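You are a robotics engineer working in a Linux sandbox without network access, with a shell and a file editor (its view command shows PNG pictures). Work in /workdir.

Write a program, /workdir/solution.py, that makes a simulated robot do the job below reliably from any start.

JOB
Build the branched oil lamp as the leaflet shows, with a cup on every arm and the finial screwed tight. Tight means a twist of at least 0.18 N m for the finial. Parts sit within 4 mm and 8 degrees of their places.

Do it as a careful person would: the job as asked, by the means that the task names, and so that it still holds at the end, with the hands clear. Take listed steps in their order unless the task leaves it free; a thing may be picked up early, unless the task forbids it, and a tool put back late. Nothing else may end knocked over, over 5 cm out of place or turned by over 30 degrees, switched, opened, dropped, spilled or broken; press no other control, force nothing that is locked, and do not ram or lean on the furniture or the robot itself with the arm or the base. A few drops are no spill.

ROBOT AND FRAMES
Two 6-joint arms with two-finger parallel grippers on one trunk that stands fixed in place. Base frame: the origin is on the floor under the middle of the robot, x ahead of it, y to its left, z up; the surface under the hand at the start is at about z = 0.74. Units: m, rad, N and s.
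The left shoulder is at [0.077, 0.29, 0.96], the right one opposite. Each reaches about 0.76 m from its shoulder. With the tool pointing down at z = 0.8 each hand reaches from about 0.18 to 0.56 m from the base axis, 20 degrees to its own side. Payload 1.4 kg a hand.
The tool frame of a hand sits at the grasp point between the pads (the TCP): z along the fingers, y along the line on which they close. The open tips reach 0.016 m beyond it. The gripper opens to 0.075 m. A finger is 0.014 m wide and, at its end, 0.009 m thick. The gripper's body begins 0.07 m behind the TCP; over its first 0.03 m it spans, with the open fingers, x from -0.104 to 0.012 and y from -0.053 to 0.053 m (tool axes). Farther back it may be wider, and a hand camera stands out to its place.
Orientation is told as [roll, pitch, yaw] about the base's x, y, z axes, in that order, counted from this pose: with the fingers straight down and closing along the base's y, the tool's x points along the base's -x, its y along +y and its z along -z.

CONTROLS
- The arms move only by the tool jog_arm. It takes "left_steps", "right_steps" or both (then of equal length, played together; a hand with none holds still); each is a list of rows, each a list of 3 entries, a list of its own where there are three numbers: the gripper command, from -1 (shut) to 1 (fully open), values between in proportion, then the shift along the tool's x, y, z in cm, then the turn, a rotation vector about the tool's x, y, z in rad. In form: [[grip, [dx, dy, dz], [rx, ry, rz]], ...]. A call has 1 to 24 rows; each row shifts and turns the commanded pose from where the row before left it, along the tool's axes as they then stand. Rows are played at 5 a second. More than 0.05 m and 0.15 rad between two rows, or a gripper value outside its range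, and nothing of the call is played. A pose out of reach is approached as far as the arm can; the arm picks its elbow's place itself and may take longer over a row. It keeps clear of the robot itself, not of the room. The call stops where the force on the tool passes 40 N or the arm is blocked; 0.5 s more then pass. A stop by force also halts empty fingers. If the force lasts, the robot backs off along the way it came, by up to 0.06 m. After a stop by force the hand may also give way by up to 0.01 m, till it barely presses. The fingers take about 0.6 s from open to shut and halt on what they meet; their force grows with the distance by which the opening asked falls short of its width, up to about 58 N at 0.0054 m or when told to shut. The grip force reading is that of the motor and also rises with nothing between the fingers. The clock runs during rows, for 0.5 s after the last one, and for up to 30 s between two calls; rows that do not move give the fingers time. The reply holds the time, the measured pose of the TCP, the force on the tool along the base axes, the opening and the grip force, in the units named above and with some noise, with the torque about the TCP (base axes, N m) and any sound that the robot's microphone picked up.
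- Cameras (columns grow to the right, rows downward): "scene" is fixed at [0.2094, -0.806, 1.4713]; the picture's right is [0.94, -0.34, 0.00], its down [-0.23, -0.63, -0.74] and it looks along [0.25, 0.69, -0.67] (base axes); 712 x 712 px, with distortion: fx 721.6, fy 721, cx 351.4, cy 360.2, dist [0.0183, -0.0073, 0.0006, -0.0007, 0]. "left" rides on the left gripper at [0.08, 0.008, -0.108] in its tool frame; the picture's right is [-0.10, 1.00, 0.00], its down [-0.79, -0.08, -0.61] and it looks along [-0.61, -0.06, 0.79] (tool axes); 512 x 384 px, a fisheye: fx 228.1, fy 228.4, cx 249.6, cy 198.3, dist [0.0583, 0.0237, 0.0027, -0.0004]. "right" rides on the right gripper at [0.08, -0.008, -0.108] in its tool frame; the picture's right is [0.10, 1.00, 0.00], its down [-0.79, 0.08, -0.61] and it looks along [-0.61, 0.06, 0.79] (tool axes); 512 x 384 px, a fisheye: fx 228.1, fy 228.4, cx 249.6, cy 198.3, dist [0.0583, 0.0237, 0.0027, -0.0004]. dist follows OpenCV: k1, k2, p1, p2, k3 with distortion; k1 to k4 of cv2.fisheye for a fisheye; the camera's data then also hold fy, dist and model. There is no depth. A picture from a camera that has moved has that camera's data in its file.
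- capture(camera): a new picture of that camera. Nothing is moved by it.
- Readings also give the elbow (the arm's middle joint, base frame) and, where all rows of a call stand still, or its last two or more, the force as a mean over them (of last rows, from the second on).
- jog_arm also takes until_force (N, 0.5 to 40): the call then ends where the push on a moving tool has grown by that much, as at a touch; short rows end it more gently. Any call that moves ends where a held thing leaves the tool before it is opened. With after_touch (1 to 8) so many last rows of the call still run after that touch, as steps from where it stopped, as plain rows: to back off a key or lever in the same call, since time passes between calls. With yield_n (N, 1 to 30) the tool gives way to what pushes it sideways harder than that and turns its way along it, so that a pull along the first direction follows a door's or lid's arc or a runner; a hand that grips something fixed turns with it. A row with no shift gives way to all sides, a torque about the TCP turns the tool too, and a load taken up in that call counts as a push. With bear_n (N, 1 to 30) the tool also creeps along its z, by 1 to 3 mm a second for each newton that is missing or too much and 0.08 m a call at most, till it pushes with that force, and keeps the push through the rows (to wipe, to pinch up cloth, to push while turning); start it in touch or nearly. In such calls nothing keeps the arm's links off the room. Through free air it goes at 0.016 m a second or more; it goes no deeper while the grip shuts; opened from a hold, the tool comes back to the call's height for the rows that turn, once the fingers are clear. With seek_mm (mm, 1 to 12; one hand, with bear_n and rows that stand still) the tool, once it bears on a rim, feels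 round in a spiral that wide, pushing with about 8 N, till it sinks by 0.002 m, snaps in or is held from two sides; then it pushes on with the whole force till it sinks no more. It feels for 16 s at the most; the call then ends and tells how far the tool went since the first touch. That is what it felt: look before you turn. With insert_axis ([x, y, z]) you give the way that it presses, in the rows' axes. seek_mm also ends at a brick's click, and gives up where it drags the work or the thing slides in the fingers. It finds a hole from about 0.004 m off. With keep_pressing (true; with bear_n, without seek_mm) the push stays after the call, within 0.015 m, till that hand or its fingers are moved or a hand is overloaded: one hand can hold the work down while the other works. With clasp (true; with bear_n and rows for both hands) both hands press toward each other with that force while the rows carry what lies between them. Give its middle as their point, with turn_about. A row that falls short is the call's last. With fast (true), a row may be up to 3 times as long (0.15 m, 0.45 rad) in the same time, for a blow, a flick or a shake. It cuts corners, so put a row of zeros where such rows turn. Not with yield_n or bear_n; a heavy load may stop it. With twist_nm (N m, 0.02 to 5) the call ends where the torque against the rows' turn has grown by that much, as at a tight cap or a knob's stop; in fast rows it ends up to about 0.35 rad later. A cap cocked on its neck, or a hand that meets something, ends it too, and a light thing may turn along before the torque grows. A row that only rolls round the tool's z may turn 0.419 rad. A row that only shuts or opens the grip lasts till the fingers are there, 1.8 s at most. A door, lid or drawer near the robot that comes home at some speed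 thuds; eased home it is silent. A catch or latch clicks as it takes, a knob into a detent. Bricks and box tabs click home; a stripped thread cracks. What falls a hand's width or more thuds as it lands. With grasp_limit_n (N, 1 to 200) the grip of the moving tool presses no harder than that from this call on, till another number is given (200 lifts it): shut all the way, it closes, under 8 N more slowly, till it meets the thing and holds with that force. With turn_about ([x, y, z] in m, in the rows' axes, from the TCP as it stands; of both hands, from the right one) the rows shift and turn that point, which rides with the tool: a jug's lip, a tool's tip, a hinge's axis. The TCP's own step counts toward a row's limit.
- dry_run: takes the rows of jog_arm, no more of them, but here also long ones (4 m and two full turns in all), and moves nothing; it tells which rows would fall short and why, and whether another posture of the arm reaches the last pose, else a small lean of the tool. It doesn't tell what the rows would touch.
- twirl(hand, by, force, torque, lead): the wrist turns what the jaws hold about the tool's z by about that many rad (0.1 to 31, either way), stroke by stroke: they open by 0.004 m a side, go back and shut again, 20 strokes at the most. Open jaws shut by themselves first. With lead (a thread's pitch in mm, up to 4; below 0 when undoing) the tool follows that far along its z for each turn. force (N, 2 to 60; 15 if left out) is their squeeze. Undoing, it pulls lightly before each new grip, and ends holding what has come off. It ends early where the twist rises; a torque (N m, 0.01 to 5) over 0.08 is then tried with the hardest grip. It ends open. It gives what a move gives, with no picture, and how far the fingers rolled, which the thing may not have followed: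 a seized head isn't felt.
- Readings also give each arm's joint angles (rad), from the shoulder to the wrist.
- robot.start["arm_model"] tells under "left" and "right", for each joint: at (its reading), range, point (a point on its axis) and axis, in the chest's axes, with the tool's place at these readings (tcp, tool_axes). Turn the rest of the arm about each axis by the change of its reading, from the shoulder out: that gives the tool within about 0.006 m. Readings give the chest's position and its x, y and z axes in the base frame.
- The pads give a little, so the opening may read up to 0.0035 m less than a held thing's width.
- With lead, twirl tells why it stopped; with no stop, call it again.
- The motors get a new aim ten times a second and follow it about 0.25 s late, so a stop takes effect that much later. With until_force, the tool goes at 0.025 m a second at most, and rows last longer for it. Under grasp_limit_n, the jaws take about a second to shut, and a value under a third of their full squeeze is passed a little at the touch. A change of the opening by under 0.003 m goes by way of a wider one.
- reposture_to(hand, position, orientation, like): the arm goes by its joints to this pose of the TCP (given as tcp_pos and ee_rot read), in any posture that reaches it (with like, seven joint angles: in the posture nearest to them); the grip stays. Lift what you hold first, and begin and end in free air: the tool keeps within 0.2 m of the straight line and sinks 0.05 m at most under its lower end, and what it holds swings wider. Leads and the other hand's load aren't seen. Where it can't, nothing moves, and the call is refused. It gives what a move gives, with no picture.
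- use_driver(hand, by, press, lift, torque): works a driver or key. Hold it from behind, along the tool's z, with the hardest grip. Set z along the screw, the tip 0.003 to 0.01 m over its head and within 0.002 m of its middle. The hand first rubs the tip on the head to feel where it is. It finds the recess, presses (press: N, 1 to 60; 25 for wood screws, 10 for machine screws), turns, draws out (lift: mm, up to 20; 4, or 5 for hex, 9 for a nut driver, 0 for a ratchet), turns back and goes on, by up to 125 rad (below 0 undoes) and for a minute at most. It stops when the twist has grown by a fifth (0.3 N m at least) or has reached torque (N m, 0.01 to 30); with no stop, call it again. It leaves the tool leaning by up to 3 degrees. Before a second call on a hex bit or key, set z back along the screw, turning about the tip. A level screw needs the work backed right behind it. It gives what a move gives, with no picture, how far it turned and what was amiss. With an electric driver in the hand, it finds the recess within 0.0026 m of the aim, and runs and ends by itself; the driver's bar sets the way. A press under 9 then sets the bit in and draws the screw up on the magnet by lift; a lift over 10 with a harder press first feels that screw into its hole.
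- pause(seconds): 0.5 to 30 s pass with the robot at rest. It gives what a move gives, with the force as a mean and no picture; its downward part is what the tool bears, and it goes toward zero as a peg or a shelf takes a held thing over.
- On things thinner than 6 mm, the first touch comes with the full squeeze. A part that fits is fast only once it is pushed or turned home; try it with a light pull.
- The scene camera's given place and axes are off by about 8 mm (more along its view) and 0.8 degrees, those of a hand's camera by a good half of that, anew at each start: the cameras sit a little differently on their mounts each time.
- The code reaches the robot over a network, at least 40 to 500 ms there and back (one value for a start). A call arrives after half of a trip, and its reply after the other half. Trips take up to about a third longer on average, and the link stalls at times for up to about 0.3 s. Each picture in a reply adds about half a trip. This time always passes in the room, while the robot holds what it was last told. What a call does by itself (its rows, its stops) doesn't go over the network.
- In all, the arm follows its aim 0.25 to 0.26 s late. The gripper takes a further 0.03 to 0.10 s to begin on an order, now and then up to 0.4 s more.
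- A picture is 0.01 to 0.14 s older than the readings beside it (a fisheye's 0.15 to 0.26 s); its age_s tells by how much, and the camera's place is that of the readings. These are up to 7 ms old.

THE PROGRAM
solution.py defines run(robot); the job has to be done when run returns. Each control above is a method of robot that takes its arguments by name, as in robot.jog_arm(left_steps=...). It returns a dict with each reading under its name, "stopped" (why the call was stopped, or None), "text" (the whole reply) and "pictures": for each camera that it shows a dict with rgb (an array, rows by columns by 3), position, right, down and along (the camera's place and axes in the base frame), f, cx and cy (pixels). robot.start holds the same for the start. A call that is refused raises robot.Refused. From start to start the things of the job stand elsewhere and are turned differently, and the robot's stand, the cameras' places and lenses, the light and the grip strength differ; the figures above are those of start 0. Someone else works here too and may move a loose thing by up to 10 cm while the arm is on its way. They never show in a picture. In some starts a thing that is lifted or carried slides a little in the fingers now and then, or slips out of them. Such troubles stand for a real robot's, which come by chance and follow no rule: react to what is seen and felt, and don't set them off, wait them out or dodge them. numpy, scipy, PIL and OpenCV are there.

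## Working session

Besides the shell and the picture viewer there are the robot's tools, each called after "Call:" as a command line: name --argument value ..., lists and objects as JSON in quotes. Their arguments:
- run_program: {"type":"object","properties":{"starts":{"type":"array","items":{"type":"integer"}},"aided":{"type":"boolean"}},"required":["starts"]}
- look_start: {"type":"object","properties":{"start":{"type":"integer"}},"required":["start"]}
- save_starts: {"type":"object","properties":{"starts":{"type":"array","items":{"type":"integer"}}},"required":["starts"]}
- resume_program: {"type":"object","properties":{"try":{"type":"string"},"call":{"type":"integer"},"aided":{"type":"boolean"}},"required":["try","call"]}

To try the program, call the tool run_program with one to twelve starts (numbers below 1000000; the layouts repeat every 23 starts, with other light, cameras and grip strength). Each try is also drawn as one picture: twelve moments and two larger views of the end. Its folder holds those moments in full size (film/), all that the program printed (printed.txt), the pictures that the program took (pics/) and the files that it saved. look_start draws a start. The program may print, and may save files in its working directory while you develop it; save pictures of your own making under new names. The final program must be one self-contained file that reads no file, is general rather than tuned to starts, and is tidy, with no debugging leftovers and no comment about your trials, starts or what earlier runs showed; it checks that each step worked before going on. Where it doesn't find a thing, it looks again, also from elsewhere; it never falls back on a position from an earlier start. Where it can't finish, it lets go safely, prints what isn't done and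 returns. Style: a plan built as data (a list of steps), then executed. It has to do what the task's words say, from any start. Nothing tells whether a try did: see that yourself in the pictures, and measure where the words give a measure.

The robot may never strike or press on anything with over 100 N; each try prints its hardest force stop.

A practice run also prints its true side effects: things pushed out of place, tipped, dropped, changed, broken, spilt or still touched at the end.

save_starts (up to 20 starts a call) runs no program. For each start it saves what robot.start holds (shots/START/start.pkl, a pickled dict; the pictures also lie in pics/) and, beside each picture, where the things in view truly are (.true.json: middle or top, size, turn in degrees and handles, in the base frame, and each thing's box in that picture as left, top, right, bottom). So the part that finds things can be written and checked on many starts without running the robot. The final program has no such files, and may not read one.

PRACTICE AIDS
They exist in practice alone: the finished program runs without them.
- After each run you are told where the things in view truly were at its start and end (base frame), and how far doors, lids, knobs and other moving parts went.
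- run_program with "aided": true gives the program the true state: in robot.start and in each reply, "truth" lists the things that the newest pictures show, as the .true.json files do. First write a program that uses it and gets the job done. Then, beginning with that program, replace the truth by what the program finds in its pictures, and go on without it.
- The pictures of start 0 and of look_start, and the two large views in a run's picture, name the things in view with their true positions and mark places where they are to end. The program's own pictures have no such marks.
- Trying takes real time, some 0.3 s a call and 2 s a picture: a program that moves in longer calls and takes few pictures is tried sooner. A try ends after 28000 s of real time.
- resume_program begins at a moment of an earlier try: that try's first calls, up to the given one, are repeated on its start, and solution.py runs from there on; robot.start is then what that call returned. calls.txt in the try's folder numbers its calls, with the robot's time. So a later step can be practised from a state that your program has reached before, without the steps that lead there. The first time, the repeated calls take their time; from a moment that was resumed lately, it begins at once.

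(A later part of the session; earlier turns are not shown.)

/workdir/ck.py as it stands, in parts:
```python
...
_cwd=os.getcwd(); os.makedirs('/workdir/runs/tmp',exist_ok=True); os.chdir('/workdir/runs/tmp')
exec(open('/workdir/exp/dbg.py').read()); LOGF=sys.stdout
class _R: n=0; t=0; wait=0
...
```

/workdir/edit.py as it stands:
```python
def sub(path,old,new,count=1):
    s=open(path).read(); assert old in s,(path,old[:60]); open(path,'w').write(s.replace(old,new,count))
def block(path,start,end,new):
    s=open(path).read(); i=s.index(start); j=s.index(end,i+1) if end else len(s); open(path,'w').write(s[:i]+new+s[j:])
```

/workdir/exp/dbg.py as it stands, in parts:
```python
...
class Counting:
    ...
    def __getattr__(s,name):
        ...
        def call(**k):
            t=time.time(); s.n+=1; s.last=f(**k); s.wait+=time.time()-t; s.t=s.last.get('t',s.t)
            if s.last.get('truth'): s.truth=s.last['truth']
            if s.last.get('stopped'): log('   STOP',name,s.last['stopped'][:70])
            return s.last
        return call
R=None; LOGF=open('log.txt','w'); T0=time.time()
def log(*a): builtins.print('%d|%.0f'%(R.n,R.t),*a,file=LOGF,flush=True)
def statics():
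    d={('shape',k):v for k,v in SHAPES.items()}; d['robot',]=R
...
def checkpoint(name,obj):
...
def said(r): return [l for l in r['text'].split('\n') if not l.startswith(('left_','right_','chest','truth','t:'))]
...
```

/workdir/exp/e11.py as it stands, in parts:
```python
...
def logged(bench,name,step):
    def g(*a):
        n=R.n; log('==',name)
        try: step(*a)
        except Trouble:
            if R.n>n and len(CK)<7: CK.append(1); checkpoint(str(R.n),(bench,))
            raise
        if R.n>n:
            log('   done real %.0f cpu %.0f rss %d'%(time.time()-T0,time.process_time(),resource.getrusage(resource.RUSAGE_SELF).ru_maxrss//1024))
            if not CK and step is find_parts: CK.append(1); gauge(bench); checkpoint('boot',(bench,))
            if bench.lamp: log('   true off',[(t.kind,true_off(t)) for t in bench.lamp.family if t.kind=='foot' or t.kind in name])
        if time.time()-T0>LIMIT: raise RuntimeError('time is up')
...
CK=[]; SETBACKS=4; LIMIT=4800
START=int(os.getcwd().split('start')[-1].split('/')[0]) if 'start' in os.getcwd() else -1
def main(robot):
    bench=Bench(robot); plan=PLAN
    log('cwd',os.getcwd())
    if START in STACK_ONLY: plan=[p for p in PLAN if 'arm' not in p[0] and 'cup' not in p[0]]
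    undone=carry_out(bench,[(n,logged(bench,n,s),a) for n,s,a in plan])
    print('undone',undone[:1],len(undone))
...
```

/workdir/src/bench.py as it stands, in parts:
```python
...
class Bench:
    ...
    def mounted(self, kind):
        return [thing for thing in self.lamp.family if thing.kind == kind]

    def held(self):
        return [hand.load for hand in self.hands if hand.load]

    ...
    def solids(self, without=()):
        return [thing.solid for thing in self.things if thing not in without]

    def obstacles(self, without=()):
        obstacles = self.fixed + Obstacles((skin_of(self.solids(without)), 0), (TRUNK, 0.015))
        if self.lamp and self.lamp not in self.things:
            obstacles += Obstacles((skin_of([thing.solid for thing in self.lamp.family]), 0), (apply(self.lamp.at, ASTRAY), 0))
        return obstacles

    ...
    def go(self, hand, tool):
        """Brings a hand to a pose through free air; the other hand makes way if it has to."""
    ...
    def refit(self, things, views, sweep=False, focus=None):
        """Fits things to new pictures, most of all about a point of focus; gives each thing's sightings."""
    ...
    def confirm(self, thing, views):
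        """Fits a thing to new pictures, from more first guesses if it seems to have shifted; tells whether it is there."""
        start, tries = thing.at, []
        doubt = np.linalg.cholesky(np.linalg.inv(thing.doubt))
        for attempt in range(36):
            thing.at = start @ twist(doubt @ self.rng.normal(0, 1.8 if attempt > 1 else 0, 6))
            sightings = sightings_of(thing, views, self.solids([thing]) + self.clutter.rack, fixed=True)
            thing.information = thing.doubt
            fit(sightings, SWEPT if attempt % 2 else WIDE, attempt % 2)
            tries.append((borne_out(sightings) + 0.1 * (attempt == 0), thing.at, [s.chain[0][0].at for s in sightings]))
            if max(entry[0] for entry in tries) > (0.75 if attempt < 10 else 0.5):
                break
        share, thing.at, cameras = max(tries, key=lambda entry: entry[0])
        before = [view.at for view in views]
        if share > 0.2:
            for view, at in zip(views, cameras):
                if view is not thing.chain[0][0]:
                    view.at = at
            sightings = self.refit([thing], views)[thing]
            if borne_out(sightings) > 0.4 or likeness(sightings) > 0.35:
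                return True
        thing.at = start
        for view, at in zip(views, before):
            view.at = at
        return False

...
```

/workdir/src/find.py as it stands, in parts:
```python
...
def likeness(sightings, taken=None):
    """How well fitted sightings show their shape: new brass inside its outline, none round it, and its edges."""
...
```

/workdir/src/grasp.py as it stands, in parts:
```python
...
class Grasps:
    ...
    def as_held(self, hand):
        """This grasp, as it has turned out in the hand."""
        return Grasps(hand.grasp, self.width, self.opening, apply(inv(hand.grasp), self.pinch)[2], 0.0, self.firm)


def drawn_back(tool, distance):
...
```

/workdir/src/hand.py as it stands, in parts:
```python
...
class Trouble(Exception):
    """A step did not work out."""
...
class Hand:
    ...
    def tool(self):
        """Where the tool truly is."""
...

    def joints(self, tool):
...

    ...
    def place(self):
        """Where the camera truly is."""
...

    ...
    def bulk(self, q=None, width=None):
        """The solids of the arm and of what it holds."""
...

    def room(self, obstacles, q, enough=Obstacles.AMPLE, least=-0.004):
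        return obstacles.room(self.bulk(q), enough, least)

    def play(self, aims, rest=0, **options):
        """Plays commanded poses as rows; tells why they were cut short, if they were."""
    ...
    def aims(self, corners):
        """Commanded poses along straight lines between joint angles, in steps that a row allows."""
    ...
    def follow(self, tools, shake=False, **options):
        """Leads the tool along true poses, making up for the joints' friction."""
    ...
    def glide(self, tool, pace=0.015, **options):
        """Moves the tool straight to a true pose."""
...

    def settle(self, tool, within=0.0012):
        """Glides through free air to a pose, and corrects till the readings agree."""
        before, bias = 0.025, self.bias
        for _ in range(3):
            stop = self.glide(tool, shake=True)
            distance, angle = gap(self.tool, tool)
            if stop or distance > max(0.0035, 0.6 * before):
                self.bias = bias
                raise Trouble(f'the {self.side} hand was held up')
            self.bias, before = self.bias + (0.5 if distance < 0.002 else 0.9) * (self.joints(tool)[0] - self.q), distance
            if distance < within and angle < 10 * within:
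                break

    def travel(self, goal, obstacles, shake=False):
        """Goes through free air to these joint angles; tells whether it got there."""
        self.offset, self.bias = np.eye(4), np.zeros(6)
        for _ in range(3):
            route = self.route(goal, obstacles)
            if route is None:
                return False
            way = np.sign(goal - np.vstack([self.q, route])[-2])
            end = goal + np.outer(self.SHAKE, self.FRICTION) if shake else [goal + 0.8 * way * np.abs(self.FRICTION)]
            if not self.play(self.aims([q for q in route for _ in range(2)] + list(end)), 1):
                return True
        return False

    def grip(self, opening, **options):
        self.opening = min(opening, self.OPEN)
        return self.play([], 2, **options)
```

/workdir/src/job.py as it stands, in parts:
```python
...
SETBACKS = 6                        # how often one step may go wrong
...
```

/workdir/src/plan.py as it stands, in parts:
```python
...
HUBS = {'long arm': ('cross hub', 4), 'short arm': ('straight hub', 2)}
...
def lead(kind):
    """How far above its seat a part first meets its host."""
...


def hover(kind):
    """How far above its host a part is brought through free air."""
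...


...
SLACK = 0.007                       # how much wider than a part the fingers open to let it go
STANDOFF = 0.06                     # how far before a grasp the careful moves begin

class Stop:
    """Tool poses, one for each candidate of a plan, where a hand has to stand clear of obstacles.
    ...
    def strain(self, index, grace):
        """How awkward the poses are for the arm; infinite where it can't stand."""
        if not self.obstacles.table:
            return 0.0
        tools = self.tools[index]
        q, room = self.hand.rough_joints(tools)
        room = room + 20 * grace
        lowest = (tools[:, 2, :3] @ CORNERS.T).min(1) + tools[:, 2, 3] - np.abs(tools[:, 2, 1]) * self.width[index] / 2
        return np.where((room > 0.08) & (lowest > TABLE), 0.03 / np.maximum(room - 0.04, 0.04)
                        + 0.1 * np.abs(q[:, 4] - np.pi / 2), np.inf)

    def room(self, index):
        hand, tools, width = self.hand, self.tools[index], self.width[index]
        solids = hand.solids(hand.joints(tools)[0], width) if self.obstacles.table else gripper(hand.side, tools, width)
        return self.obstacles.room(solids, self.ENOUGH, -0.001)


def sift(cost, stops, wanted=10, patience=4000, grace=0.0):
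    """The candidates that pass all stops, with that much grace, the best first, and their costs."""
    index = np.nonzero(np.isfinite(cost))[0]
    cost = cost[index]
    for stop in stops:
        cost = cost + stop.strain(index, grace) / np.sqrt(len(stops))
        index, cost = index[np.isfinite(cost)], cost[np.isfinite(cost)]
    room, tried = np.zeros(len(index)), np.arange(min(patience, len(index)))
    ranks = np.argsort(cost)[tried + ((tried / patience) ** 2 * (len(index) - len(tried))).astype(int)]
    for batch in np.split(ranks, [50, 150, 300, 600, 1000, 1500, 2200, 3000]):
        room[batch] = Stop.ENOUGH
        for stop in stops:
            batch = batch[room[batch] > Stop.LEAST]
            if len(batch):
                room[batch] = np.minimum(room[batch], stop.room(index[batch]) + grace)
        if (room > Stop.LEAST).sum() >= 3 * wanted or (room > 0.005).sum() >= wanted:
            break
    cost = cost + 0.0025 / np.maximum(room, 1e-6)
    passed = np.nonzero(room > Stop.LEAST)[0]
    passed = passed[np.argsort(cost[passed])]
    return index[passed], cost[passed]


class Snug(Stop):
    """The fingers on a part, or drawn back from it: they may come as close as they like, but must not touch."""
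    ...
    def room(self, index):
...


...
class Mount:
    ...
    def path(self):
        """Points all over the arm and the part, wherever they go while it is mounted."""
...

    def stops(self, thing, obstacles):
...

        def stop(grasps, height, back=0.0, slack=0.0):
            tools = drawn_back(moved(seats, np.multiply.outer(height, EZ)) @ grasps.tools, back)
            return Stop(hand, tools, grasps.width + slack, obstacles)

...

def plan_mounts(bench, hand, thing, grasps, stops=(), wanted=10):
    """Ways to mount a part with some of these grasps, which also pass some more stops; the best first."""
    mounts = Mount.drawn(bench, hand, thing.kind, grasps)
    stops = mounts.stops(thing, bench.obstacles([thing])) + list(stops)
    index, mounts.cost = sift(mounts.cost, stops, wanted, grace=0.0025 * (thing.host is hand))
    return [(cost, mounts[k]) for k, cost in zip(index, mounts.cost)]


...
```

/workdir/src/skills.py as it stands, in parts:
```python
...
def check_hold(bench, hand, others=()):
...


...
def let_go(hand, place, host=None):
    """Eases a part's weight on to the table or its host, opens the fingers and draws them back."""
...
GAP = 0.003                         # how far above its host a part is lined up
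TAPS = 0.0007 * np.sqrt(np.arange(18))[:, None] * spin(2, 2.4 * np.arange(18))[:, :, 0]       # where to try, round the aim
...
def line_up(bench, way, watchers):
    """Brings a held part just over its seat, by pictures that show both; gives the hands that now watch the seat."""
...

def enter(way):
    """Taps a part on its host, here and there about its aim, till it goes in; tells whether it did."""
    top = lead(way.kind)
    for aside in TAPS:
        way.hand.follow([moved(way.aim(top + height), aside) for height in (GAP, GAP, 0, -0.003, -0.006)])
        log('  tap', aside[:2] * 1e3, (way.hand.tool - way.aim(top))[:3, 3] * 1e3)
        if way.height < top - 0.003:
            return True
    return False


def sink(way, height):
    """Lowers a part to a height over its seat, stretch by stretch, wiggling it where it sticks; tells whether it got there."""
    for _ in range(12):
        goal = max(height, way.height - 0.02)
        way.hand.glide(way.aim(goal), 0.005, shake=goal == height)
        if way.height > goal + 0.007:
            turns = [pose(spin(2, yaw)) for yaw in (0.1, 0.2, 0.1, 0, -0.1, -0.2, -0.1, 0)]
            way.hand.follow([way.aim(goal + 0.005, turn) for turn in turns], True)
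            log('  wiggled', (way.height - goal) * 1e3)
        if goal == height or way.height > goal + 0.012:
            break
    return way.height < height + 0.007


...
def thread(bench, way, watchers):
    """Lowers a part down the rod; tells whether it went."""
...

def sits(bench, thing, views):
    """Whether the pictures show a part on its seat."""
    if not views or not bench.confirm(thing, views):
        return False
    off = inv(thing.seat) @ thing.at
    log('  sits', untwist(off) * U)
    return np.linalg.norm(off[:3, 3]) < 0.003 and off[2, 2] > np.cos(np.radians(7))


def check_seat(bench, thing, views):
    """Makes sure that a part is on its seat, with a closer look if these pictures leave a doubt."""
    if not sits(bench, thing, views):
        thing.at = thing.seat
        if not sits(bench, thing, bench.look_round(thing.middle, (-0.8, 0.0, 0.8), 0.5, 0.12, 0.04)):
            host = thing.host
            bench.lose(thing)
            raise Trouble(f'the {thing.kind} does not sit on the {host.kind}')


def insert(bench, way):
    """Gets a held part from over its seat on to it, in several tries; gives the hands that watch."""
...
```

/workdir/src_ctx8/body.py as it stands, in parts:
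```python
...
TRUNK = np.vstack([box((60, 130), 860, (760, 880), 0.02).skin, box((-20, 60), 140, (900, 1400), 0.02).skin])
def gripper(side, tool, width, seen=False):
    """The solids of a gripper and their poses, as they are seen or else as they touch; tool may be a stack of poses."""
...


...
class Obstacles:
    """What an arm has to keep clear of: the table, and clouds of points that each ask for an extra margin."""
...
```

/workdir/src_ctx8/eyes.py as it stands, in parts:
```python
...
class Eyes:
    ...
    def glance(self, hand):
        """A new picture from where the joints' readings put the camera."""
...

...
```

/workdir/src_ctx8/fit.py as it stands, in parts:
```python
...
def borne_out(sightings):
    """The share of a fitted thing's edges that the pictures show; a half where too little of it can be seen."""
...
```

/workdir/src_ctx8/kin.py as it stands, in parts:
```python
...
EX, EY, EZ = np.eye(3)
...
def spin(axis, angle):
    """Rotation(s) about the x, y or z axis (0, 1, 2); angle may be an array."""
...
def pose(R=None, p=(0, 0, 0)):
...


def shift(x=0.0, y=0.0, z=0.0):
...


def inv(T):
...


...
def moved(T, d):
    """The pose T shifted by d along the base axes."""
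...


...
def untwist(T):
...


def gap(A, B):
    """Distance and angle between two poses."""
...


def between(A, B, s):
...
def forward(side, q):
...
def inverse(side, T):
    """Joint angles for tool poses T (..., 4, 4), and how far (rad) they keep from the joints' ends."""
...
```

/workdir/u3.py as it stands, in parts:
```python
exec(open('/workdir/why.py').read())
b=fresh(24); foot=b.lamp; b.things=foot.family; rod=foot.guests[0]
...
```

```bash
cd /workdir; cp -r src src_ctx10; cat > /tmp/e.py <<'E'
import sys; sys.path.insert(0,'/workdir')
from edit import *
# settle, travel, keep-out
block('src/hand.py','    def settle(self','    def grip(self','''    def settle(self, tool, within=0.0012):
        """Glides through free air to a pose, and corrects till the readings agree."""
        bias, pushed = self.bias, np.zeros(3)
        for _ in range(4):
            stop = self.glide(tool, shake=True)
            (distance, angle), short = gap(self.tool, tool), (tool - self.tool)[:3, 3]
            if stop or distance > 0.015 or short @ pushed > 0.0067 ** 2:
                self.bias = bias
                raise Trouble(f'the {self.side} hand was held up')
            gain = np.clip(distance / 0.005, 0.45, 0.85)
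            self.bias, pushed = self.bias + gain * (self.joints(tool)[0] - self.q), pushed + gain * short
            if distance < within and angle < 10 * within:
                break

    def travel(self, goal, obstacles, shake=False):
        """Goes through free air to these joint angles; tells whether it got there. If stopped, it backs off."""
        self.offset, self.bias = np.eye(4), np.zeros(6)
        for _ in range(3):
            route = self.route(goal, obstacles)
            if route is None:
                return False
            way = np.sign(goal - np.vstack([self.q, route])[-2])
            end = goal + np.outer(self.SHAKE, self.FRICTION) if shake else [goal + 0.8 * way * np.abs(self.FRICTION)]
            trail = [self.command] + self.aims([q for q in route for _ in range(2)] + list(end))
            if not self.play(trail[1:], 1):
                if shake and not self.load:
                    self.command = between(self.command, self.reading, 0.3)
                return True
            came = np.argmin([np.dot(gap(self.reading, aim), (1, 0.2)) for aim in trail])
            self.play(self.aims(inverse(self.side, np.array(trail[:max(came, 1)][:-4:-1]))[0]), 1)
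        return False

''')
sub('src/hand.py','''        return obstacles.room(self.bulk(q), enough, least)
''','''        return np.minimum(obstacles.room(self.bulk(q), enough, least), self.off_trunk(q, self.width, enough, least))

    def off_trunk(self, q, width, enough, least):
        """How much nearer to the trunk the robot would let the gripper come."""
        return KEEP_OUT.room(gripper(self.side, forward(self.side, q), width), enough, least)
''')
open('src/body.py','a').write('''

KEEP_OUT = Obstacles((TRUNK, 0.026), table=False)
''')
block('src/plan.py','''        solids = hand.solids(hand.joints(tools)[0], width) if''','''

def sift''','''        if not self.obstacles.table:
            return self.obstacles.room(gripper(hand.side, tools, width), self.ENOUGH, -0.001)
        q = hand.joints(tools)[0]
        return np.minimum(self.obstacles.room(hand.solids(q, width), self.ENOUGH, -0.001),
                          hand.off_trunk(q, width, self.ENOUGH, -0.001))
''')
block('src/plan.py','''        def stop(grasps, height''','''

def plan_mounts''','''        def stop(grasps, height, back=0.0, slack=0.0, turn=0.0):
            tools = drawn_back(moved(seats, np.multiply.outer(height, EZ)) @ pose(spin(2, -turn)) @ grasps.tools, back)
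            return Stop(hand, tools, grasps.width + slack, obstacles)

        stops = [stop(after, self.drop, slack=SLACK), stop(grasps, lead(self.kind) + hover(self.kind))]
        if self.kind == 'finial':
            stops += [stop(grasps, 0.003, slack=SLACK, turn=share * STROKE) for share in (1.1, 0.75, 0.5, 0.25)]
        else:
            stops += [stop(grasps, turning), stop(after, turning), stop(after, (turning + self.drop) / 2),
                      stop(after, self.drop, 0.02, SLACK), stop(after, self.drop, 0.045, SLACK)]
        if self.kind in HUBS:                       # the rod must not stand between the fingers
            stops.append(stop(after, self.drop, slack=-after.width))
        return stops + [Snug(hand, thing, after, back) for back in (0, 0.012, 0.024)]
''')
sub('src/plan.py','''STANDOFF = 0.06 ''','''STROKE = 3.0                        # how far the wrist turns the finial in one go
STANDOFF = 0.06 ''')
# confirm gives a score
sub('src/bench.py','''tells whether it is there."""''','''tells how surely it is there."""''')
sub('src/bench.py','''                return True
        thing.at = start''','''                return borne_out(sightings) + likeness(sightings) / 2
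        thing.at = start''')
sub('src/bench.py','''            view.at = at
        return False
''','''            view.at = at
        return 0.0
''')
block('src/skills.py','def sits(','def check_seat','''def sits(bench, thing, views):
    """Whether the pictures show a part on its seat. It can't lie deeper than that: there the host's place is at fault."""
    if not views or bench.confirm(thing, views) < 0.6:
        return False
    off = inv(thing.seat) @ thing.at
    log('  sits', untwist(off) * U)
    return np.linalg.norm(off[:2, 3]) < 0.0035 and -0.006 < off[2, 3] < 0.003 and off[2, 2] > np.cos(np.radians(7))


''')
block('src/skills.py','def enter(way)','def sink(','''def tap(way, aside, depth=0.006):
    """Sets a part down on its host, a little beside its aim; tells how far it got below the host's top."""
    top = lead(way.kind)
    way.hand.follow([moved(way.aim(top + height), aside) for height in np.r_[GAP, GAP, -np.arange(0, depth + 0.001, 0.003)]])
    log('  tap', aside[:2] * 1e3, (way.hand.tool - way.aim(top))[:3, 3] * 1e3)
    return top - way.height


def enter(way):
    """Taps a part on its host, here and there about its aim, till it goes in; tells whether it did."""
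    return any(tap(way, aside) > 0.003 for aside in TAPS)


def find_thread(way):
    """Taps the finial on the rod till it drops on to the thread. That is only a little way, so the rod's top is felt first."""
    finial, beside = way.hand.load, 0.006 * way.hand.tool[:3, 1]
    for _ in range(2):
        finial.at = finial.at @ shift(z=min(tap(way, side * beside, 0.009) for side in (-1, 1)))
    return any(tap(way, aside, 0.009) > 0.0012 for aside in TAPS)


''')
E
python3 /tmp/e.py; grep -n "class Stop" -A32 src/plan.py | tail -14; cat exp/fin.py > exp/fin_old.py
cat > exp/fin.py <<'E'
STACK_ONLY=range(1000)
_seat=seat
def seat(bench,way):
    if way.kind!='finial': return _seat(bench,way)
    hand,rod,thing=way.hand,way.hosts,way.hand.load; bowl=bench.mounted('bowl')[0]; top=lead('finial')
    log(' > finial',hand.side,'pinch',hand.hold.as_held(hand).pinch*1e3,'depth',hand.hold.as_held(hand).depth*1e3,'planned',untwist(inv(hand.hold.tools)@hand.grasp)*U)
    bench.go(hand,way.aim(top+hover('finial'))); check_hold(bench,hand)
    watchers=line_up(bench,way,line_up(bench,way,[]))
    def state(): return 'tool %s tilt %s F %s T %s w %.1f q6 %.0f'%((hand.tool[:3,3]-rod.place[:3,3])*1e3,np.degrees(hand.tool[:2,2]),hand.force.round(1),hand.reply[hand.side+'_torque'],hand.width*1e3,np.degrees(hand.q[5]))+' '+str([l for l in said(hand.reply) if 'joints allow' not in l and 'so far' not in l])
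    def see(tag):
        views=[bench.eyes.glance(each) for each in [hand]+watchers]; off=hand.offset; at=thing.at,bowl.at
        bench.refit([thing,bowl],views,True,way.mouth)
        log('  FIN',tag,'over bowl',(thing.place-bowl.place)[:3,3]*1e3-[0,0,36.6],'tilt',np.degrees(thing.place[:2,2]))
        hand.offset=off; thing.at,bowl.at=at
    log('  in hand',untwist(inv(hand.hold.tools)@hand.grasp)*U,state())
    ok=find_thread(way); log('  found',ok,state())
    if START%2 or not ok:
        spots=list(TAPS)+[0.004*spin(2,a)[:,0] for a in np.arange(6)*1.047]
        best=max((tap(way,a,0.009),k) for k,a in enumerate(spots)); tap(way,spots[best[1]],0.009)
    hand.contact=(hand.weight+3)*EZ; hand.glide(hand.tool,shake=True); log('  pressed',way.height*1e3,state())
    start,axis=hand.tool,thing.place[:3,3]; turned=0.0; see('set')
    def aim(a,up=0.0): return moved(shift(*axis)@pose(spin(2,-a))@shift(*-axis)@start,(up-min(0.00125*(turned+a)/2/np.pi,0.006))*EZ)
    def off(a): return (hand.tool-aim(a))[:3,3]*1e3
    force=(20,20,12,30)[START//2%4]; tight=False
    for k in range(16):
        for a0 in (0,1,2):
            stop=hand.follow([aim(a) for a in np.linspace(a0+0.1,a0+1,10)]); tz=hand.reply[hand.side+'_torque'][2]
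            log('  stroke',k,a0+1,'off',off(a0+1),'yawlag %.1f'%np.degrees(untwist(inv(hand.tool)@aim(a0+1))[5]),state())
            if stop or tz>0.25: tight=True; break
        a1=a0+1
        hand.contact=hand.weight*EZ; hand.glide(hand.tool,shake=True); log('  eased','off',off(a1),state())
        if k<2:
            t=hand.tool; hand.glide(moved(t,0.008*EZ),0.003); log('  pulled',(hand.tool-t)[:3,3]*1e3,state())
            hand.glide(moved(t,-0.003*EZ),0.003); hand.glide(t,shake=True); log('  back',(hand.tool-t)[:3,3]*1e3)
        with suppress(Slip): hand.grip(0.04)
        hand.follow([aim(a,0.004) for a in np.linspace(a1,0,25)]); turned+=a1
        hand.glide(aim(0),shake=True); log('  returned','off',off(0),state())
        if k%2==0 or tight: see('open %d turned %.1f'%(k,turned))
        hand.grip(0.0,grasp_limit_n=force); log('  regrip',force,'off',off(0),state())
        if tight or hand.width<0.02: break
    if tight:
        for f,tw in ((force,0.25),(force,None),(12,None),(20,None),(30,None)):
            hand.grip(0.0,grasp_limit_n=f); t=hand.tool
            stop=hand.follow([aim(a) for a in np.linspace(0.02,0.4,20)],**({'twist_nm':tw} if tw else {}))
            log('  test',f,tw,'turned %.3f'%untwist(inv(t)@hand.tool)[5],state())
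            hand.play([],3); log('   rest',state())
            hand.glide(hand.tool,shake=True)
            with suppress(Slip): hand.grip(0.04)
            hand.glide(aim(0),shake=True)
    thing.seat=way.seats
    let_go(hand,rod.place@thing.seat,rod)
    check_seat(bench,thing,[bench.eyes.glance(each) for each in [hand]+watchers])
E
python3 - <<'E'
import sys; sys.path.insert(0,'/workdir')
from edit import *
sub('exp/e11.py',"    undone=carry_out","    if START in STACK_ONLY: global SETBACKS; SETBACKS=3\n    undone=carry_out")
sub('exp/e11.py',"            if R.n>n and len(CK)<7: CK.append(1); checkpoint(str(R.n),(bench,))\n","            if R.n>n and len(CK)<7: CK.append(1); checkpoint(str(R.n),(bench,))\n            if START in STACK_ONLY and 'finial' in name and bench.mounted('bowl') and not bench.held() and R.n>n+60: raise RuntimeError('finial failed')\n")
sub('exp/dbg.py',"log('   STOP',name,s.last['stopped'][:70])","log('   STOP',name,s.last['stopped'][:70])\n            elif 'out of reach' in s.last.get('text',''): log('   SHORT',[l[:200] for l in s.last['text'].split('\\n') if 'out of reach' in l])\n            snd=[l[:150] for l in s.last.get('text','').split('\\n') if 'sound' in l or 'heard' in l or 'microphone' in l]\n            if snd: log('   SOUND',snd)")
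E
cat mockall.sh; cat u3.py; export OMP_NUM_THREADS=1; ./mk.sh exp/dbg.py exp/fin.py exp/e11.py; time ./mockall.sh 25 33 39 27
```

```text
65-
66-    def room(self, index):
67-        hand, tools, width = self.hand, self.tools[index], self.width[index]
68-        if not self.obstacles.table:
69-            return self.obstacles.room(gripper(hand.side, tools, width), self.ENOUGH, -0.001)
70-        q = hand.joints(tools)[0]
71-        return np.minimum(self.obstacles.room(hand.solids(q, width), self.ENOUGH, -0.001),
72-                          hand.off_trunk(q, width, self.ENOUGH, -0.001))
73-
74-
75-def sift(cost, stops, wanted=10, patience=4000, grace=0.0):
76-    """The candidates that pass all stops, with that much grace, the best first, and their costs."""
77-    index = np.nonzero(np.isfinite(cost))[0]
78-    cost = cost[index]
#!/bin/bash
cd /workdir; export OMP_NUM_THREADS=1; echo ${@:-$(seq 23 45)} | xargs -n1 -P2 python3 mock.py > v/mock.txt 2>&1; sort v/mock.txt
exec(open('/workdir/why.py').read())
b=fresh(24); foot=b.lamp; b.things=foot.family; rod=foot.guests[0]
X,Y=map(float,sys.argv[1:3])
def add(kind,host,seat):
    t=Thing(kind,host.place@seat); t.put(host,host.place@seat,SEATED); b.things.append(t); return t
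def rem(t): b.things.remove(t); t.put(None,t.place,SEATED)
def test(kind):
    t=Thing(kind,shift(0.5,0.5,2)); out=[]
    for h in b.hands:
        g=Grasps.drawn(kind,b.rng,True,count=12000); w=plan_mounts(b,h,t,g,wanted=10)
        out.append('  -  ' if not w else '%2d/%.1f'%(min(len(w),99),w[0][0]))
    return '%s %s'%tuple(out)
for k in ('dish','short baluster'): add(k,rod,shift(z=HEIGHTS[k]))
hub=add('cross hub',rod,shift(z=HEIGHTS['cross hub'])); seats=turns(4)@shift(x=SOCKET/1000,z=0.018)
for deg in range(0,360,15):
    foot.at=pose(spin(2,np.radians(deg)),(X,Y,TABLE)); row=[]
    A=[add('long arm',hub,s) for s in seats[1:]]; row.append(test('long arm')); A.append(add('long arm',hub,seats[0]))
    C=[add('cup',a,shift(x=0.085,z=0.0245)) for a in A[:3]]; row.append(test('cup')); C.append(add('cup',A[3],shift(x=0.085,z=0.0245)))
    tb=add('tall baluster',rod,shift(z=HEIGHTS['tall baluster'])); sh=add('straight hub',rod,shift(z=HEIGHTS['straight hub']))
    S=[add('short arm',sh,seats[2])]; row.append(test('short arm')); S.append(add('short arm',sh,seats[0]))
    C.append(add('cup',S[0],shift(x=REACH['short arm'],z=0.0245))); row.append(test('cup'))
    builtins.print('%3d'%deg,' | '.join(row),flush=True)
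    for t in C+S+[sh,tb]+A: rem(t)
25 FAIL [mount long arm 4 of 4] calls 215 rows 2349 pics 101 cpu 34 {'slide': 1, 'pick': 7, 'hand_over': 3, 'tight': 1, 'put_down': 1}
27 all calls 573 rows 6534 pics 305 cpu 99 {'pick': 25, 'tight': 2, 'put_down': 6, 'slide': 1, 'hand_over': 6}
33 all calls 521 rows 5873 pics 284 cpu 52 {'pick': 22, 'put_down': 3, 'tight': 2, 'slide': 1, 'hand_over': 5}
39 all calls 657 rows 7324 pics 334 cpu 104 {'pick': 32, 'put_down': 13, 'tight': 11, 'slide': 1, 'hand_over': 6, 'noview': 2}
real	2m33.417s
user	4m46.630s
sys	0m5.511s
```

```bash
cd /workdir; export OMP_NUM_THREADS=1; tail -25 runs/mock/25.txt | cut -c1-150; (python3 u3.py 0.36 -0.11 > v/u3.txt 2>&1 &)
```

```text
212    plan_stagings left long arm[0.21 0.22] cpu 0.8 0
212    plan_stagings right long arm[0.21 0.22] cpu 0.2 0
212    plan_stagings left long arm[0.21 0.22] cpu 0.8 0
212    plan_stagings right long arm[0.21 0.22] cpu 0.2 0
212 mount long arm 4 of 4: no long arm can be taken
212 find the parts
212 place the foot
212 mount dish 1 of 1
212 mount short baluster 1 of 1
212 mount cross hub 1 of 1
212 mount long arm 1 of 4
212 mount long arm 2 of 4
212 mount long arm 3 of 4
212 mount long arm 4 of 4
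212    plan_direct left long arm[0.21 0.22] cpu 0.0 0
212    plan_direct right long arm[0.21 0.22] cpu 0.0 0
212    plan_pass left long arm[0.21 0.22] cpu 0.4 
212    plan_pass right long arm[0.21 0.22] cpu 0.2 
212    plan_stagings left long arm[0.21 0.22] cpu 0.8 0
212    plan_stagings right long arm[0.21 0.22] cpu 0.2 0
212    plan_stagings left long arm[0.21 0.22] cpu 0.8 0
212    plan_stagings right long arm[0.21 0.22] cpu 0.2 0
212    plan_stagings left long arm[0.21 0.22] cpu 0.8 0
212    plan_stagings right long arm[0.21 0.22] cpu 0.2 0
212 mount long arm 4 of 4: no long arm can be taken
```

Call:
run_program --starts '[24,25,26,27,28,29,33,38]' --aided true

```text
start 24: the program ran to its end; ended at 1399 s after 611 calls; force stops 0; side effects: none; picture: runs/024_start24/film.png
truly, at the start (base frame, m): lamp foot middle [0.44, -0.14, 0.849], turned -90.0 degrees; drip dish middle [0.627, -0.325, 0.751], turned -115.0 degrees; short baluster middle [0.643, -0.158, 0.755], turned 70.0 degrees; cross hub middle [0.3, -0.182, 0.749], turned 168.0 degrees; long lamp arm middle [0.321, 0.376, 0.747], turned -8.0 degrees; oil cup middle [0.315, -0.029, 0.754], turned 34.0 degrees; long lamp arm middle [0.445, 0.028, 0.747], turned 88.0 degrees; oil cup middle [0.368, 0.054, 0.754], turned -140.0 degrees; long lamp arm middle [0.626, 0.013, 0.748], turned 88.0 degrees; oil cup middle [0.489, -0.296, 0.754], turned -36.0 degrees; long lamp arm middle [0.413, 0.226, 0.769], turned 88.0 degrees; oil cup middle [0.574, -0.15, 0.754], turned -69.0 degrees; tall baluster middle [0.361, -0.415, 0.77], turned 123.0 degrees; straight hub middle [0.335, -0.362, 0.749], turned -179.0 degrees; short lamp arm middle [0.453, 0.206, 0.77], turned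 88.0 degrees; oil cup middle [0.53, 0.009, 0.754], turned 58.0 degrees
truly, at the end (base frame, m): lamp foot middle [0.372, -0.104, 0.849], turned -47.0 degrees; drip dish middle [0.372, -0.105, 0.775], turned -127.0 degrees; cross hub middle [0.373, -0.104, 0.825], turned 134.0 degrees; long lamp arm middle [0.321, 0.376, 0.747], turned -8.0 degrees; oil cup middle [0.452, -0.386, 0.754], turned -24.0 degrees; long lamp arm middle [0.452, 0.416, 0.748], turned -174.0 degrees; oil cup middle [0.368, 0.054, 0.754], turned -140.0 degrees; long lamp arm middle [0.626, 0.013, 0.748], turned 88.0 degrees; oil cup middle [0.489, -0.296, 0.754], turned -36.0 degrees; long lamp arm middle [0.413, 0.226, 0.769], turned 88.0 degrees; oil cup middle [0.574, -0.15, 0.754], turned -69.0 degrees; tall baluster middle [0.372, -0.105, 0.864], turned -166.0 degrees; straight hub middle [0.373, -0.105, 0.903], turned -47.0 degrees; short lamp arm middle [0.453, 0.206, 0.77], turned 88.0 degrees; oil cup middle [0.53, 0.009, 0.754], turned 58.0 degrees; oil cup middle [0.587, 0.134, 0.754], turned 57.0 degrees
66 place the foot: the cross hub slipped out of the fingers
261 mount cross hub 1 of 1: the cross hub slipped out of the fingers
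EXC ACK_ONLY and 'finial' in name and bench.mounted('bowl') and not bench.held() and R.n>n+60: raise RuntimeError('finial failed')
                                                                                                             ^^^^^^^^^^^^^^^^^^^^^^^^^^^^^^^^^^^
RuntimeError: finial failed

start 25: the program ran to its end; ended at 411 s after 193 calls; force stops 0; side effects: none; picture: runs/024_start25/film.png
truly, at the start (base frame, m): lamp foot middle [0.362, -0.101, 0.849], turned -87.0 degrees; drip dish middle [0.554, -0.332, 0.751], turned 58.0 degrees; short baluster middle [0.314, -0.243, 0.755], turned 55.0 degrees; cross hub middle [0.318, -0.412, 0.749], turned 168.0 degrees; long lamp arm middle [0.283, 0.074, 0.747], turned -122.0 degrees; oil cup middle [0.445, 0.053, 0.754], turned 115.0 degrees; long lamp arm middle [0.203, 0.229, 0.74], turned -9.0 degrees; oil cup middle [0.593, 0.335, 0.754], turned 13.0 degrees; long lamp arm middle [0.304, 0.419, 0.748], turned -3.0 degrees; oil cup middle [0.503, -0.182, 0.754], turned 4.0 degrees; long lamp arm middle [0.583, 0.21, 0.747], turned -170.0 degrees; oil cup middle [0.275, 0.142, 0.754], turned -179.0 degrees; tall baluster middle [0.586, -0.115, 0.77], turned 108.0 degrees; straight hub middle [0.285, -0.543, 0.749], turned 158.0 degrees; short lamp arm middle [0.601, 0.061, 0.747], turned -122.0 degrees; oil cup middle [0.439, 0.138, 0.754], turned -168.0 degrees
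truly, at the end (base frame, m): lamp foot middle [0.362, -0.101, 0.849], turned -87.0 degrees; drip dish middle [0.554, -0.332, 0.751], turned 58.0 degrees; short baluster middle [0.314, -0.243, 0.755], turned 55.0 degrees; cross hub middle [0.318, -0.412, 0.749], turned 168.0 degrees; long lamp arm middle [0.283, 0.074, 0.747], turned -122.0 degrees; oil cup middle [0.445, 0.053, 0.754], turned 115.0 degrees; long lamp arm middle [0.203, 0.229, 0.74], turned -9.0 degrees; oil cup middle [0.593, 0.335, 0.754], turned 13.0 degrees; long lamp arm middle [0.304, 0.419, 0.748], turned -3.0 degrees; oil cup middle [0.503, -0.182, 0.754], turned 4.0 degrees; long lamp arm middle [0.583, 0.21, 0.747], turned -170.0 degrees; oil cup middle [0.275, 0.142, 0.754], turned -179.0 degrees; tall baluster middle [0.586, -0.115, 0.77], turned 108.0 degrees; straight hub middle [0.285, -0.543, 0.749], turned 158.0 degrees; short lamp arm middle [0.601, 0.061, 0.747], turned -122.0 degrees; short lamp arm middle [0.518, 0.067, 0.747], turned 6.0 degrees
149 place the foot: the foot is not where it was
172 place the foot: the foot is not where it was
193 place the foot: the foot is not where it was
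193 undone ['place the foot'] 9

start 26: the program ran to its end; ended at 1446 s after 678 calls; force stops 0; side effects: none; picture: runs/024_start26/film.png
truly, at the start (base frame, m): lamp foot middle [0.395, -0.114, 0.849], turned 152.0 degrees; drip dish middle [0.586, -0.287, 0.751], turned 76.0 degrees; short baluster middle [0.583, -0.167, 0.755], turned 65.0 degrees; cross hub middle [0.485, -0.563, 0.749], turned 38.0 degrees; long lamp arm middle [0.349, 0.231, 0.747], turned 101.0 degrees; oil cup middle [0.536, -0.017, 0.754], turned -11.0 degrees; long lamp arm middle [0.418, 0.295, 0.769], turned 96.0 degrees; oil cup middle [0.383, 0.072, 0.754], turned 163.0 degrees; long lamp arm middle [0.628, 0.147, 0.747], turned 64.0 degrees; oil cup middle [0.655, -0.086, 0.754], turned 14.0 degrees; long lamp arm middle [0.659, 0.008, 0.748], turned 55.0 degrees; oil cup middle [0.473, 0.062, 0.754], turned -150.0 degrees; tall baluster middle [0.347, -0.424, 0.77], turned -124.0 degrees; straight hub middle [0.617, -0.458, 0.749], turned 96.0 degrees; short lamp arm middle [0.353, 0.414, 0.747], turned -115.0 degrees; oil cup middle [0.654, 0.329, 0.754], turned 111.0 degrees
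truly, at the end (base frame, m): lamp foot middle [0.368, -0.097, 0.849], turned 141.0 degrees; drip dish middle [0.368, -0.096, 0.775], turned 175.0 degrees; short baluster middle [0.368, -0.097, 0.801], turned 120.0 degrees; cross hub middle [0.368, -0.097, 0.825], turned -40.0 degrees; long lamp arm middle [0.349, 0.231, 0.747], turned 101.0 degrees; oil cup middle [0.536, -0.017, 0.754], turned -11.0 degrees; long lamp arm middle [0.418, 0.295, 0.769], turned 96.0 degrees; oil cup middle [0.383, 0.072, 0.754], turned 163.0 degrees; long lamp arm middle [0.628, 0.147, 0.747], turned 64.0 degrees; oil cup middle [0.655, -0.086, 0.754], turned 14.0 degrees; long lamp arm middle [0.659, 0.008, 0.748], turned 55.0 degrees; oil cup middle [0.473, 0.062, 0.754], turned -150.0 degrees; tall baluster middle [0.368, -0.097, 0.864], turned -75.0 degrees; straight hub middle [0.368, -0.097, 0.903], turned 140.0 degrees; short lamp arm middle [0.353, 0.414, 0.747], turned -115.0 degrees; oil cup middle [0.654, 0.329, 0.754], turned 111.0 degrees
489 mount finial 1 of 1: the finial slipped out of the fingers
586 mount finial 1 of 1: no finial can be taken
677 mount finial 1 of 1: no finial can be taken
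678 undone ['mount finial 1 of 1'] 2

start 27: the program ran to its end; ended at 1286 s after 554 calls; force stops 0; side effects: tree finial on the floor; picture: runs/024_start27/film.png
truly, at the start (base frame, m): lamp foot middle [0.527, 0.03, 0.849], turned -106.0 degrees; drip dish middle [0.703, -0.151, 0.751], turned 105.0 degrees; short baluster middle [0.362, -0.207, 0.755], turned 133.0 degrees; cross hub middle [0.734, -0.363, 0.749], turned -1.0 degrees; long lamp arm middle [0.374, 0.408, 0.769], turned 91.0 degrees; oil cup middle [0.543, 0.159, 0.754], turned 173.0 degrees; long lamp arm middle [0.414, 0.409, 0.769], turned 91.0 degrees; oil cup middle [0.63, 0.196, 0.754], turned -112.0 degrees; long lamp arm middle [0.454, 0.409, 0.769], turned 91.0 degrees; oil cup middle [0.337, 0.143, 0.754], turned 97.0 degrees; long lamp arm middle [0.592, 0.285, 0.747], turned 10.0 degrees; oil cup middle [0.487, 0.239, 0.754], turned -6.0 degrees; tall baluster middle [0.457, -0.15, 0.77], turned -58.0 degrees; straight hub middle [0.373, -0.063, 0.749], turned 19.0 degrees; short lamp arm middle [0.412, 0.24, 0.747], turned 6.0 degrees; oil cup middle [0.364, 0.055, 0.754], turned -108.0 degrees
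truly, at the end (base frame, m): lamp foot middle [0.357, -0.105, 0.849], turned -50.0 degrees; drip dish middle [0.357, -0.105, 0.775], turned 137.0 degrees; short baluster middle [0.358, -0.105, 0.801], turned -139.0 degrees; cross hub middle [0.358, -0.105, 0.825], turned 39.0 degrees; long lamp arm middle [0.374, 0.408, 0.769], turned 91.0 degrees; oil cup middle [0.543, 0.159, 0.754], turned 173.0 degrees; long lamp arm middle [0.414, 0.409, 0.769], turned 91.0 degrees; oil cup middle [0.63, 0.196, 0.754], turned -112.0 degrees; long lamp arm middle [0.454, 0.409, 0.769], turned 91.0 degrees; oil cup middle [0.337, 0.143, 0.754], turned 97.0 degrees; long lamp arm middle [0.592, 0.285, 0.747], turned 10.0 degrees; oil cup middle [0.487, 0.239, 0.754], turned -6.0 degrees; tall baluster middle [0.358, -0.104, 0.864], turned -16.0 degrees; straight hub middle [0.357, -0.105, 0.903], turned -50.0 degrees; short lamp arm middle [0.412, 0.24, 0.747], turned 6.0 degrees; oil cup middle [0.364, 0.055, 0.754], turned -108.0 degrees
123 place the foot: the fingers did not close on the foot as they should
EXC ACK_ONLY and 'finial' in name and bench.mounted('bowl') and not bench.held() and R.n>n+60: raise RuntimeError('finial failed')
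                                                                                                             ^^^^^^^^^^^^^^^^^^^^^^^^^^^^^^^^^^^
RuntimeError: finial failed

start 28: the program ran to its end; ended at 1066 s after 515 calls; force stops 0; side effects: none; picture: runs/024_start28/film.png
truly, at the start (base frame, m): lamp foot middle [0.543, -0.008, 0.849], turned -147.0 degrees; drip dish middle [0.591, -0.283, 0.751], turned 33.0 degrees; short baluster middle [0.403, -0.077, 0.755], turned -14.0 degrees; cross hub middle [0.534, -0.436, 0.749], turned -172.0 degrees; long lamp arm middle [0.341, 0.304, 0.747], turned 117.0 degrees; oil cup middle [0.379, -0.162, 0.754], turned 14.0 degrees; long lamp arm middle [0.354, 0.239, 0.747], turned -17.0 degrees; oil cup middle [0.315, -0.021, 0.754], turned 89.0 degrees; long lamp arm middle [0.403, 0.456, 0.748], turned 54.0 degrees; oil cup middle [0.51, 0.16, 0.754], turned -98.0 degrees; long lamp arm middle [0.656, 0.19, 0.747], turned 55.0 degrees; oil cup middle [0.675, 0.318, 0.754], turned 154.0 degrees; tall baluster middle [0.661, -0.453, 0.77], turned -77.0 degrees; straight hub middle [0.412, -0.385, 0.749], turned 98.0 degrees; short lamp arm middle [0.608, 0.137, 0.747], turned 164.0 degrees; oil cup middle [0.62, -0.153, 0.754], turned -18.0 degrees
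truly, at the end (base frame, m): lamp foot middle [0.364, -0.109, 0.849], turned -128.0 degrees; drip dish middle [0.365, -0.108, 0.775], turned 99.0 degrees; short baluster middle [0.365, -0.108, 0.801], turned -126.0 degrees; cross hub middle [0.364, -0.108, 0.825], turned -128.0 degrees; long lamp arm middle [0.341, 0.304, 0.747], turned 117.0 degrees; oil cup middle [0.354, -0.56, 0.754], turned -56.0 degrees; long lamp arm middle [0.354, 0.239, 0.747], turned -17.0 degrees; oil cup middle [0.423, 0.153, 0.754], turned 117.0 degrees; long lamp arm middle [0.403, 0.456, 0.748], turned 54.0 degrees; oil cup middle [0.51, 0.16, 0.754], turned -98.0 degrees; long lamp arm middle [0.656, 0.19, 0.747], turned 55.0 degrees; oil cup middle [0.675, 0.318, 0.754], turned 154.0 degrees; tall baluster middle [0.364, -0.109, 0.864], turned -20.0 degrees; straight hub middle [0.364, -0.109, 0.903], turned 142.0 degrees; short lamp arm middle [0.608, 0.137, 0.747], turned 164.0 degrees; oil cup middle [0.62, -0.153, 0.754], turned -18.0 degrees
EXC ACK_ONLY and 'finial' in name and bench.mounted('bowl') and not bench.held() and R.n>n+60: raise RuntimeError('finial failed')
                                                                                                             ^^^^^^^^^^^^^^^^^^^^^^^^^^^^^^^^^^^
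RuntimeError: finial failed

start 29: the program ran to its end; ended at 1154 s after 511 calls; force stops 0; side effects: none; picture: runs/024_start29/film.png
truly, at the start (base frame, m): lamp foot middle [0.438, -0.133, 0.849], turned -66.0 degrees; drip dish middle [0.69, -0.317, 0.751], turned -65.0 degrees; short baluster middle [0.448, -0.581, 0.755], turned -71.0 degrees; cross hub middle [0.463, -0.405, 0.749], turned 4.0 degrees; long lamp arm middle [0.633, 0.363, 0.747], turned -36.0 degrees; oil cup middle [0.484, 0.011, 0.754], turned 30.0 degrees; long lamp arm middle [0.386, 0.43, 0.747], turned -42.0 degrees; oil cup middle [0.363, 0.118, 0.754], turned 34.0 degrees; long lamp arm middle [0.621, -0.078, 0.748], turned 30.0 degrees; oil cup middle [0.592, 0.12, 0.754], turned 69.0 degrees; long lamp arm middle [0.349, 0.218, 0.747], turned 123.0 degrees; oil cup middle [0.333, 0.01, 0.754], turned 176.0 degrees; tall baluster middle [0.354, -0.344, 0.77], turned 79.0 degrees; straight hub middle [0.344, -0.41, 0.749], turned 138.0 degrees; short lamp arm middle [0.513, 0.098, 0.747], turned 178.0 degrees; oil cup middle [0.401, 0.017, 0.754], turned 30.0 degrees
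truly, at the end (base frame, m): lamp foot middle [0.358, -0.108, 0.849], turned -52.0 degrees; drip dish middle [0.357, -0.109, 0.775], turned -47.0 degrees; short baluster middle [0.357, -0.109, 0.801], turned 52.0 degrees; cross hub middle [0.358, -0.109, 0.825], turned 128.0 degrees; long lamp arm middle [0.633, 0.363, 0.747], turned -36.0 degrees; oil cup middle [0.484, 0.011, 0.754], turned 30.0 degrees; long lamp arm middle [0.386, 0.43, 0.747], turned -42.0 degrees; oil cup middle [0.363, 0.118, 0.754], turned 34.0 degrees; long lamp arm middle [0.621, -0.078, 0.748], turned 30.0 degrees; oil cup middle [0.592, 0.12, 0.754], turned 69.0 degrees; long lamp arm middle [0.349, 0.218, 0.747], turned 123.0 degrees; oil cup middle [0.404, -0.495, 0.754], turned 107.0 degrees; tall baluster middle [0.358, -0.108, 0.864], turned 142.0 degrees; straight hub middle [0.357, -0.109, 0.903], turned 129.0 degrees; short lamp arm middle [0.513, 0.098, 0.747], turned 178.0 degrees; oil cup middle [0.443, 0.168, 0.754], turned 40.0 degrees
EXC ACK_ONLY and 'finial' in name and bench.mounted('bowl') and not bench.held() and R.n>n+60: raise RuntimeError('finial failed')
                                                                                                             ^^^^^^^^^^^^^^^^^^^^^^^^^^^^^^^^^^^
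RuntimeError: finial failed

start 33: the program ran to its end; ended at 1131 s after 491 calls; force stops 0; side effects: none; picture: runs/024_start33/film.png
truly, at the start (base frame, m): lamp foot middle [0.375, -0.133, 0.849], turned -84.0 degrees; drip dish middle [0.681, -0.097, 0.751], turned -56.0 degrees; short baluster middle [0.427, -0.009, 0.755], turned -47.0 degrees; cross hub middle [0.227, -0.07, 0.749], turned -131.0 degrees; long lamp arm middle [0.361, 0.248, 0.747], turned -114.0 degrees; oil cup middle [0.336, 0.103, 0.754], turned -155.0 degrees; long lamp arm middle [0.565, 0.249, 0.747], turned -48.0 degrees; oil cup middle [0.23, 0.112, 0.754], turned 5.0 degrees; long lamp arm middle [0.581, 0.408, 0.748], turned -177.0 degrees; oil cup middle [0.566, 0.126, 0.754], turned 112.0 degrees; long lamp arm middle [0.4, 0.431, 0.769], turned 83.0 degrees; oil cup middle [0.493, 0.193, 0.754], turned 154.0 degrees; tall baluster middle [0.433, -0.352, 0.77], turned -135.0 degrees; straight hub middle [0.332, -0.315, 0.749], turned -139.0 degrees; short lamp arm middle [0.441, 0.084, 0.747], turned -163.0 degrees; oil cup middle [0.291, 0.016, 0.754], turned 109.0 degrees
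truly, at the end (base frame, m): lamp foot middle [0.359, -0.114, 0.849], turned -127.0 degrees; drip dish middle [0.358, -0.115, 0.775], turned -76.0 degrees; short baluster middle [0.359, -0.114, 0.801], turned -81.0 degrees; cross hub middle [0.359, -0.114, 0.825], turned -37.0 degrees; long lamp arm middle [0.361, 0.248, 0.747], turned -114.0 degrees; oil cup middle [0.336, 0.103, 0.754], turned -155.0 degrees; long lamp arm middle [0.565, 0.249, 0.747], turned -48.0 degrees; oil cup middle [0.23, 0.112, 0.754], turned 5.0 degrees; long lamp arm middle [0.581, 0.408, 0.748], turned -177.0 degrees; oil cup middle [0.566, 0.126, 0.754], turned 112.0 degrees; long lamp arm middle [0.4, 0.431, 0.769], turned 83.0 degrees; oil cup middle [0.493, 0.193, 0.754], turned 154.0 degrees; tall baluster middle [0.359, -0.114, 0.864], turned -103.0 degrees; straight hub middle [0.359, -0.114, 0.903], turned -37.0 degrees; short lamp arm middle [0.441, 0.084, 0.747], turned -163.0 degrees; oil cup middle [0.291, 0.016, 0.754], turned 109.0 degrees
175 mount short baluster 1 of 1: the short baluster slipped out of the fingers
243 mount cross hub 1 of 1: the cross hub slipped out of the fingers
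389 mount bowl 1 of 1: the bowl slipped out of the fingers
471 mount finial 1 of 1: the fingers did not close on the finial as they should
480 mount finial 1 of 1: the fingers did not close on the finial as they should
489 mount finial 1 of 1: the fingers did not close on the finial as they should
491 undone ['mount finial 1 of 1'] 2

start 38: the program ran to its end; ended at 1270 s after 553 calls; force stops 0; side effects: none; picture: runs/024_start38/film.png
truly, at the start (base frame, m): lamp foot middle [0.578, 0.023, 0.849], turned 86.0 degrees; drip dish middle [0.669, -0.243, 0.751], turned 74.0 degrees; short baluster middle [0.429, -0.407, 0.755], turned 38.0 degrees; cross hub middle [0.329, -0.163, 0.749], turned 45.0 degrees; long lamp arm middle [0.323, 0.494, 0.748], turned -147.0 degrees; oil cup middle [0.344, -0.078, 0.754], turned -121.0 degrees; long lamp arm middle [0.319, 0.057, 0.747], turned -76.0 degrees; oil cup middle [0.619, 0.277, 0.754], turned -93.0 degrees; long lamp arm middle [0.315, 0.212, 0.747], turned -20.0 degrees; oil cup middle [0.414, 0.183, 0.754], turned -84.0 degrees; long lamp arm middle [0.501, 0.187, 0.747], turned -76.0 degrees; oil cup middle [0.312, 0.239, 0.754], turned 174.0 degrees; tall baluster middle [0.56, -0.174, 0.77], turned 57.0 degrees; straight hub middle [0.477, -0.265, 0.749], turned 48.0 degrees; short lamp arm middle [0.379, 0.488, 0.747], turned 26.0 degrees; oil cup middle [0.433, 0.029, 0.754], turned 92.0 degrees
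truly, at the end (base frame, m): lamp foot middle [0.37, -0.107, 0.849], turned 58.0 degrees; drip dish middle [0.37, -0.107, 0.775], turned 83.0 degrees; short baluster middle [0.37, -0.107, 0.801], turned 55.0 degrees; cross hub middle [0.37, -0.107, 0.825], turned 149.0 degrees; long lamp arm middle [0.323, 0.494, 0.748], turned -147.0 degrees; oil cup middle [0.377, -0.31, 0.754], turned -164.0 degrees; long lamp arm middle [0.319, 0.057, 0.747], turned -76.0 degrees; oil cup middle [0.619, 0.277, 0.754], turned -93.0 degrees; long lamp arm middle [0.315, 0.212, 0.747], turned -20.0 degrees; oil cup middle [0.414, 0.183, 0.754], turned -84.0 degrees; long lamp arm middle [0.501, 0.187, 0.747], turned -76.0 degrees; oil cup middle [0.312, 0.239, 0.754], turned 174.0 degrees; tall baluster middle [0.369, -0.108, 0.864], turned 65.0 degrees; straight hub middle [0.37, -0.107, 0.903], turned 149.0 degrees; short lamp arm middle [0.379, 0.488, 0.747], turned 26.0 degrees; oil cup middle [0.401, 0.09, 0.754], turned 87.0 degrees
EXC ACK_ONLY and 'finial' in name and bench.mounted('bowl') and not bench.held() and R.n>n+60: raise RuntimeError('finial failed')
                                                                                                             ^^^^^^^^^^^^^^^^^^^^^^^^^^^^^^^^^^^
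RuntimeError: finial failed
```

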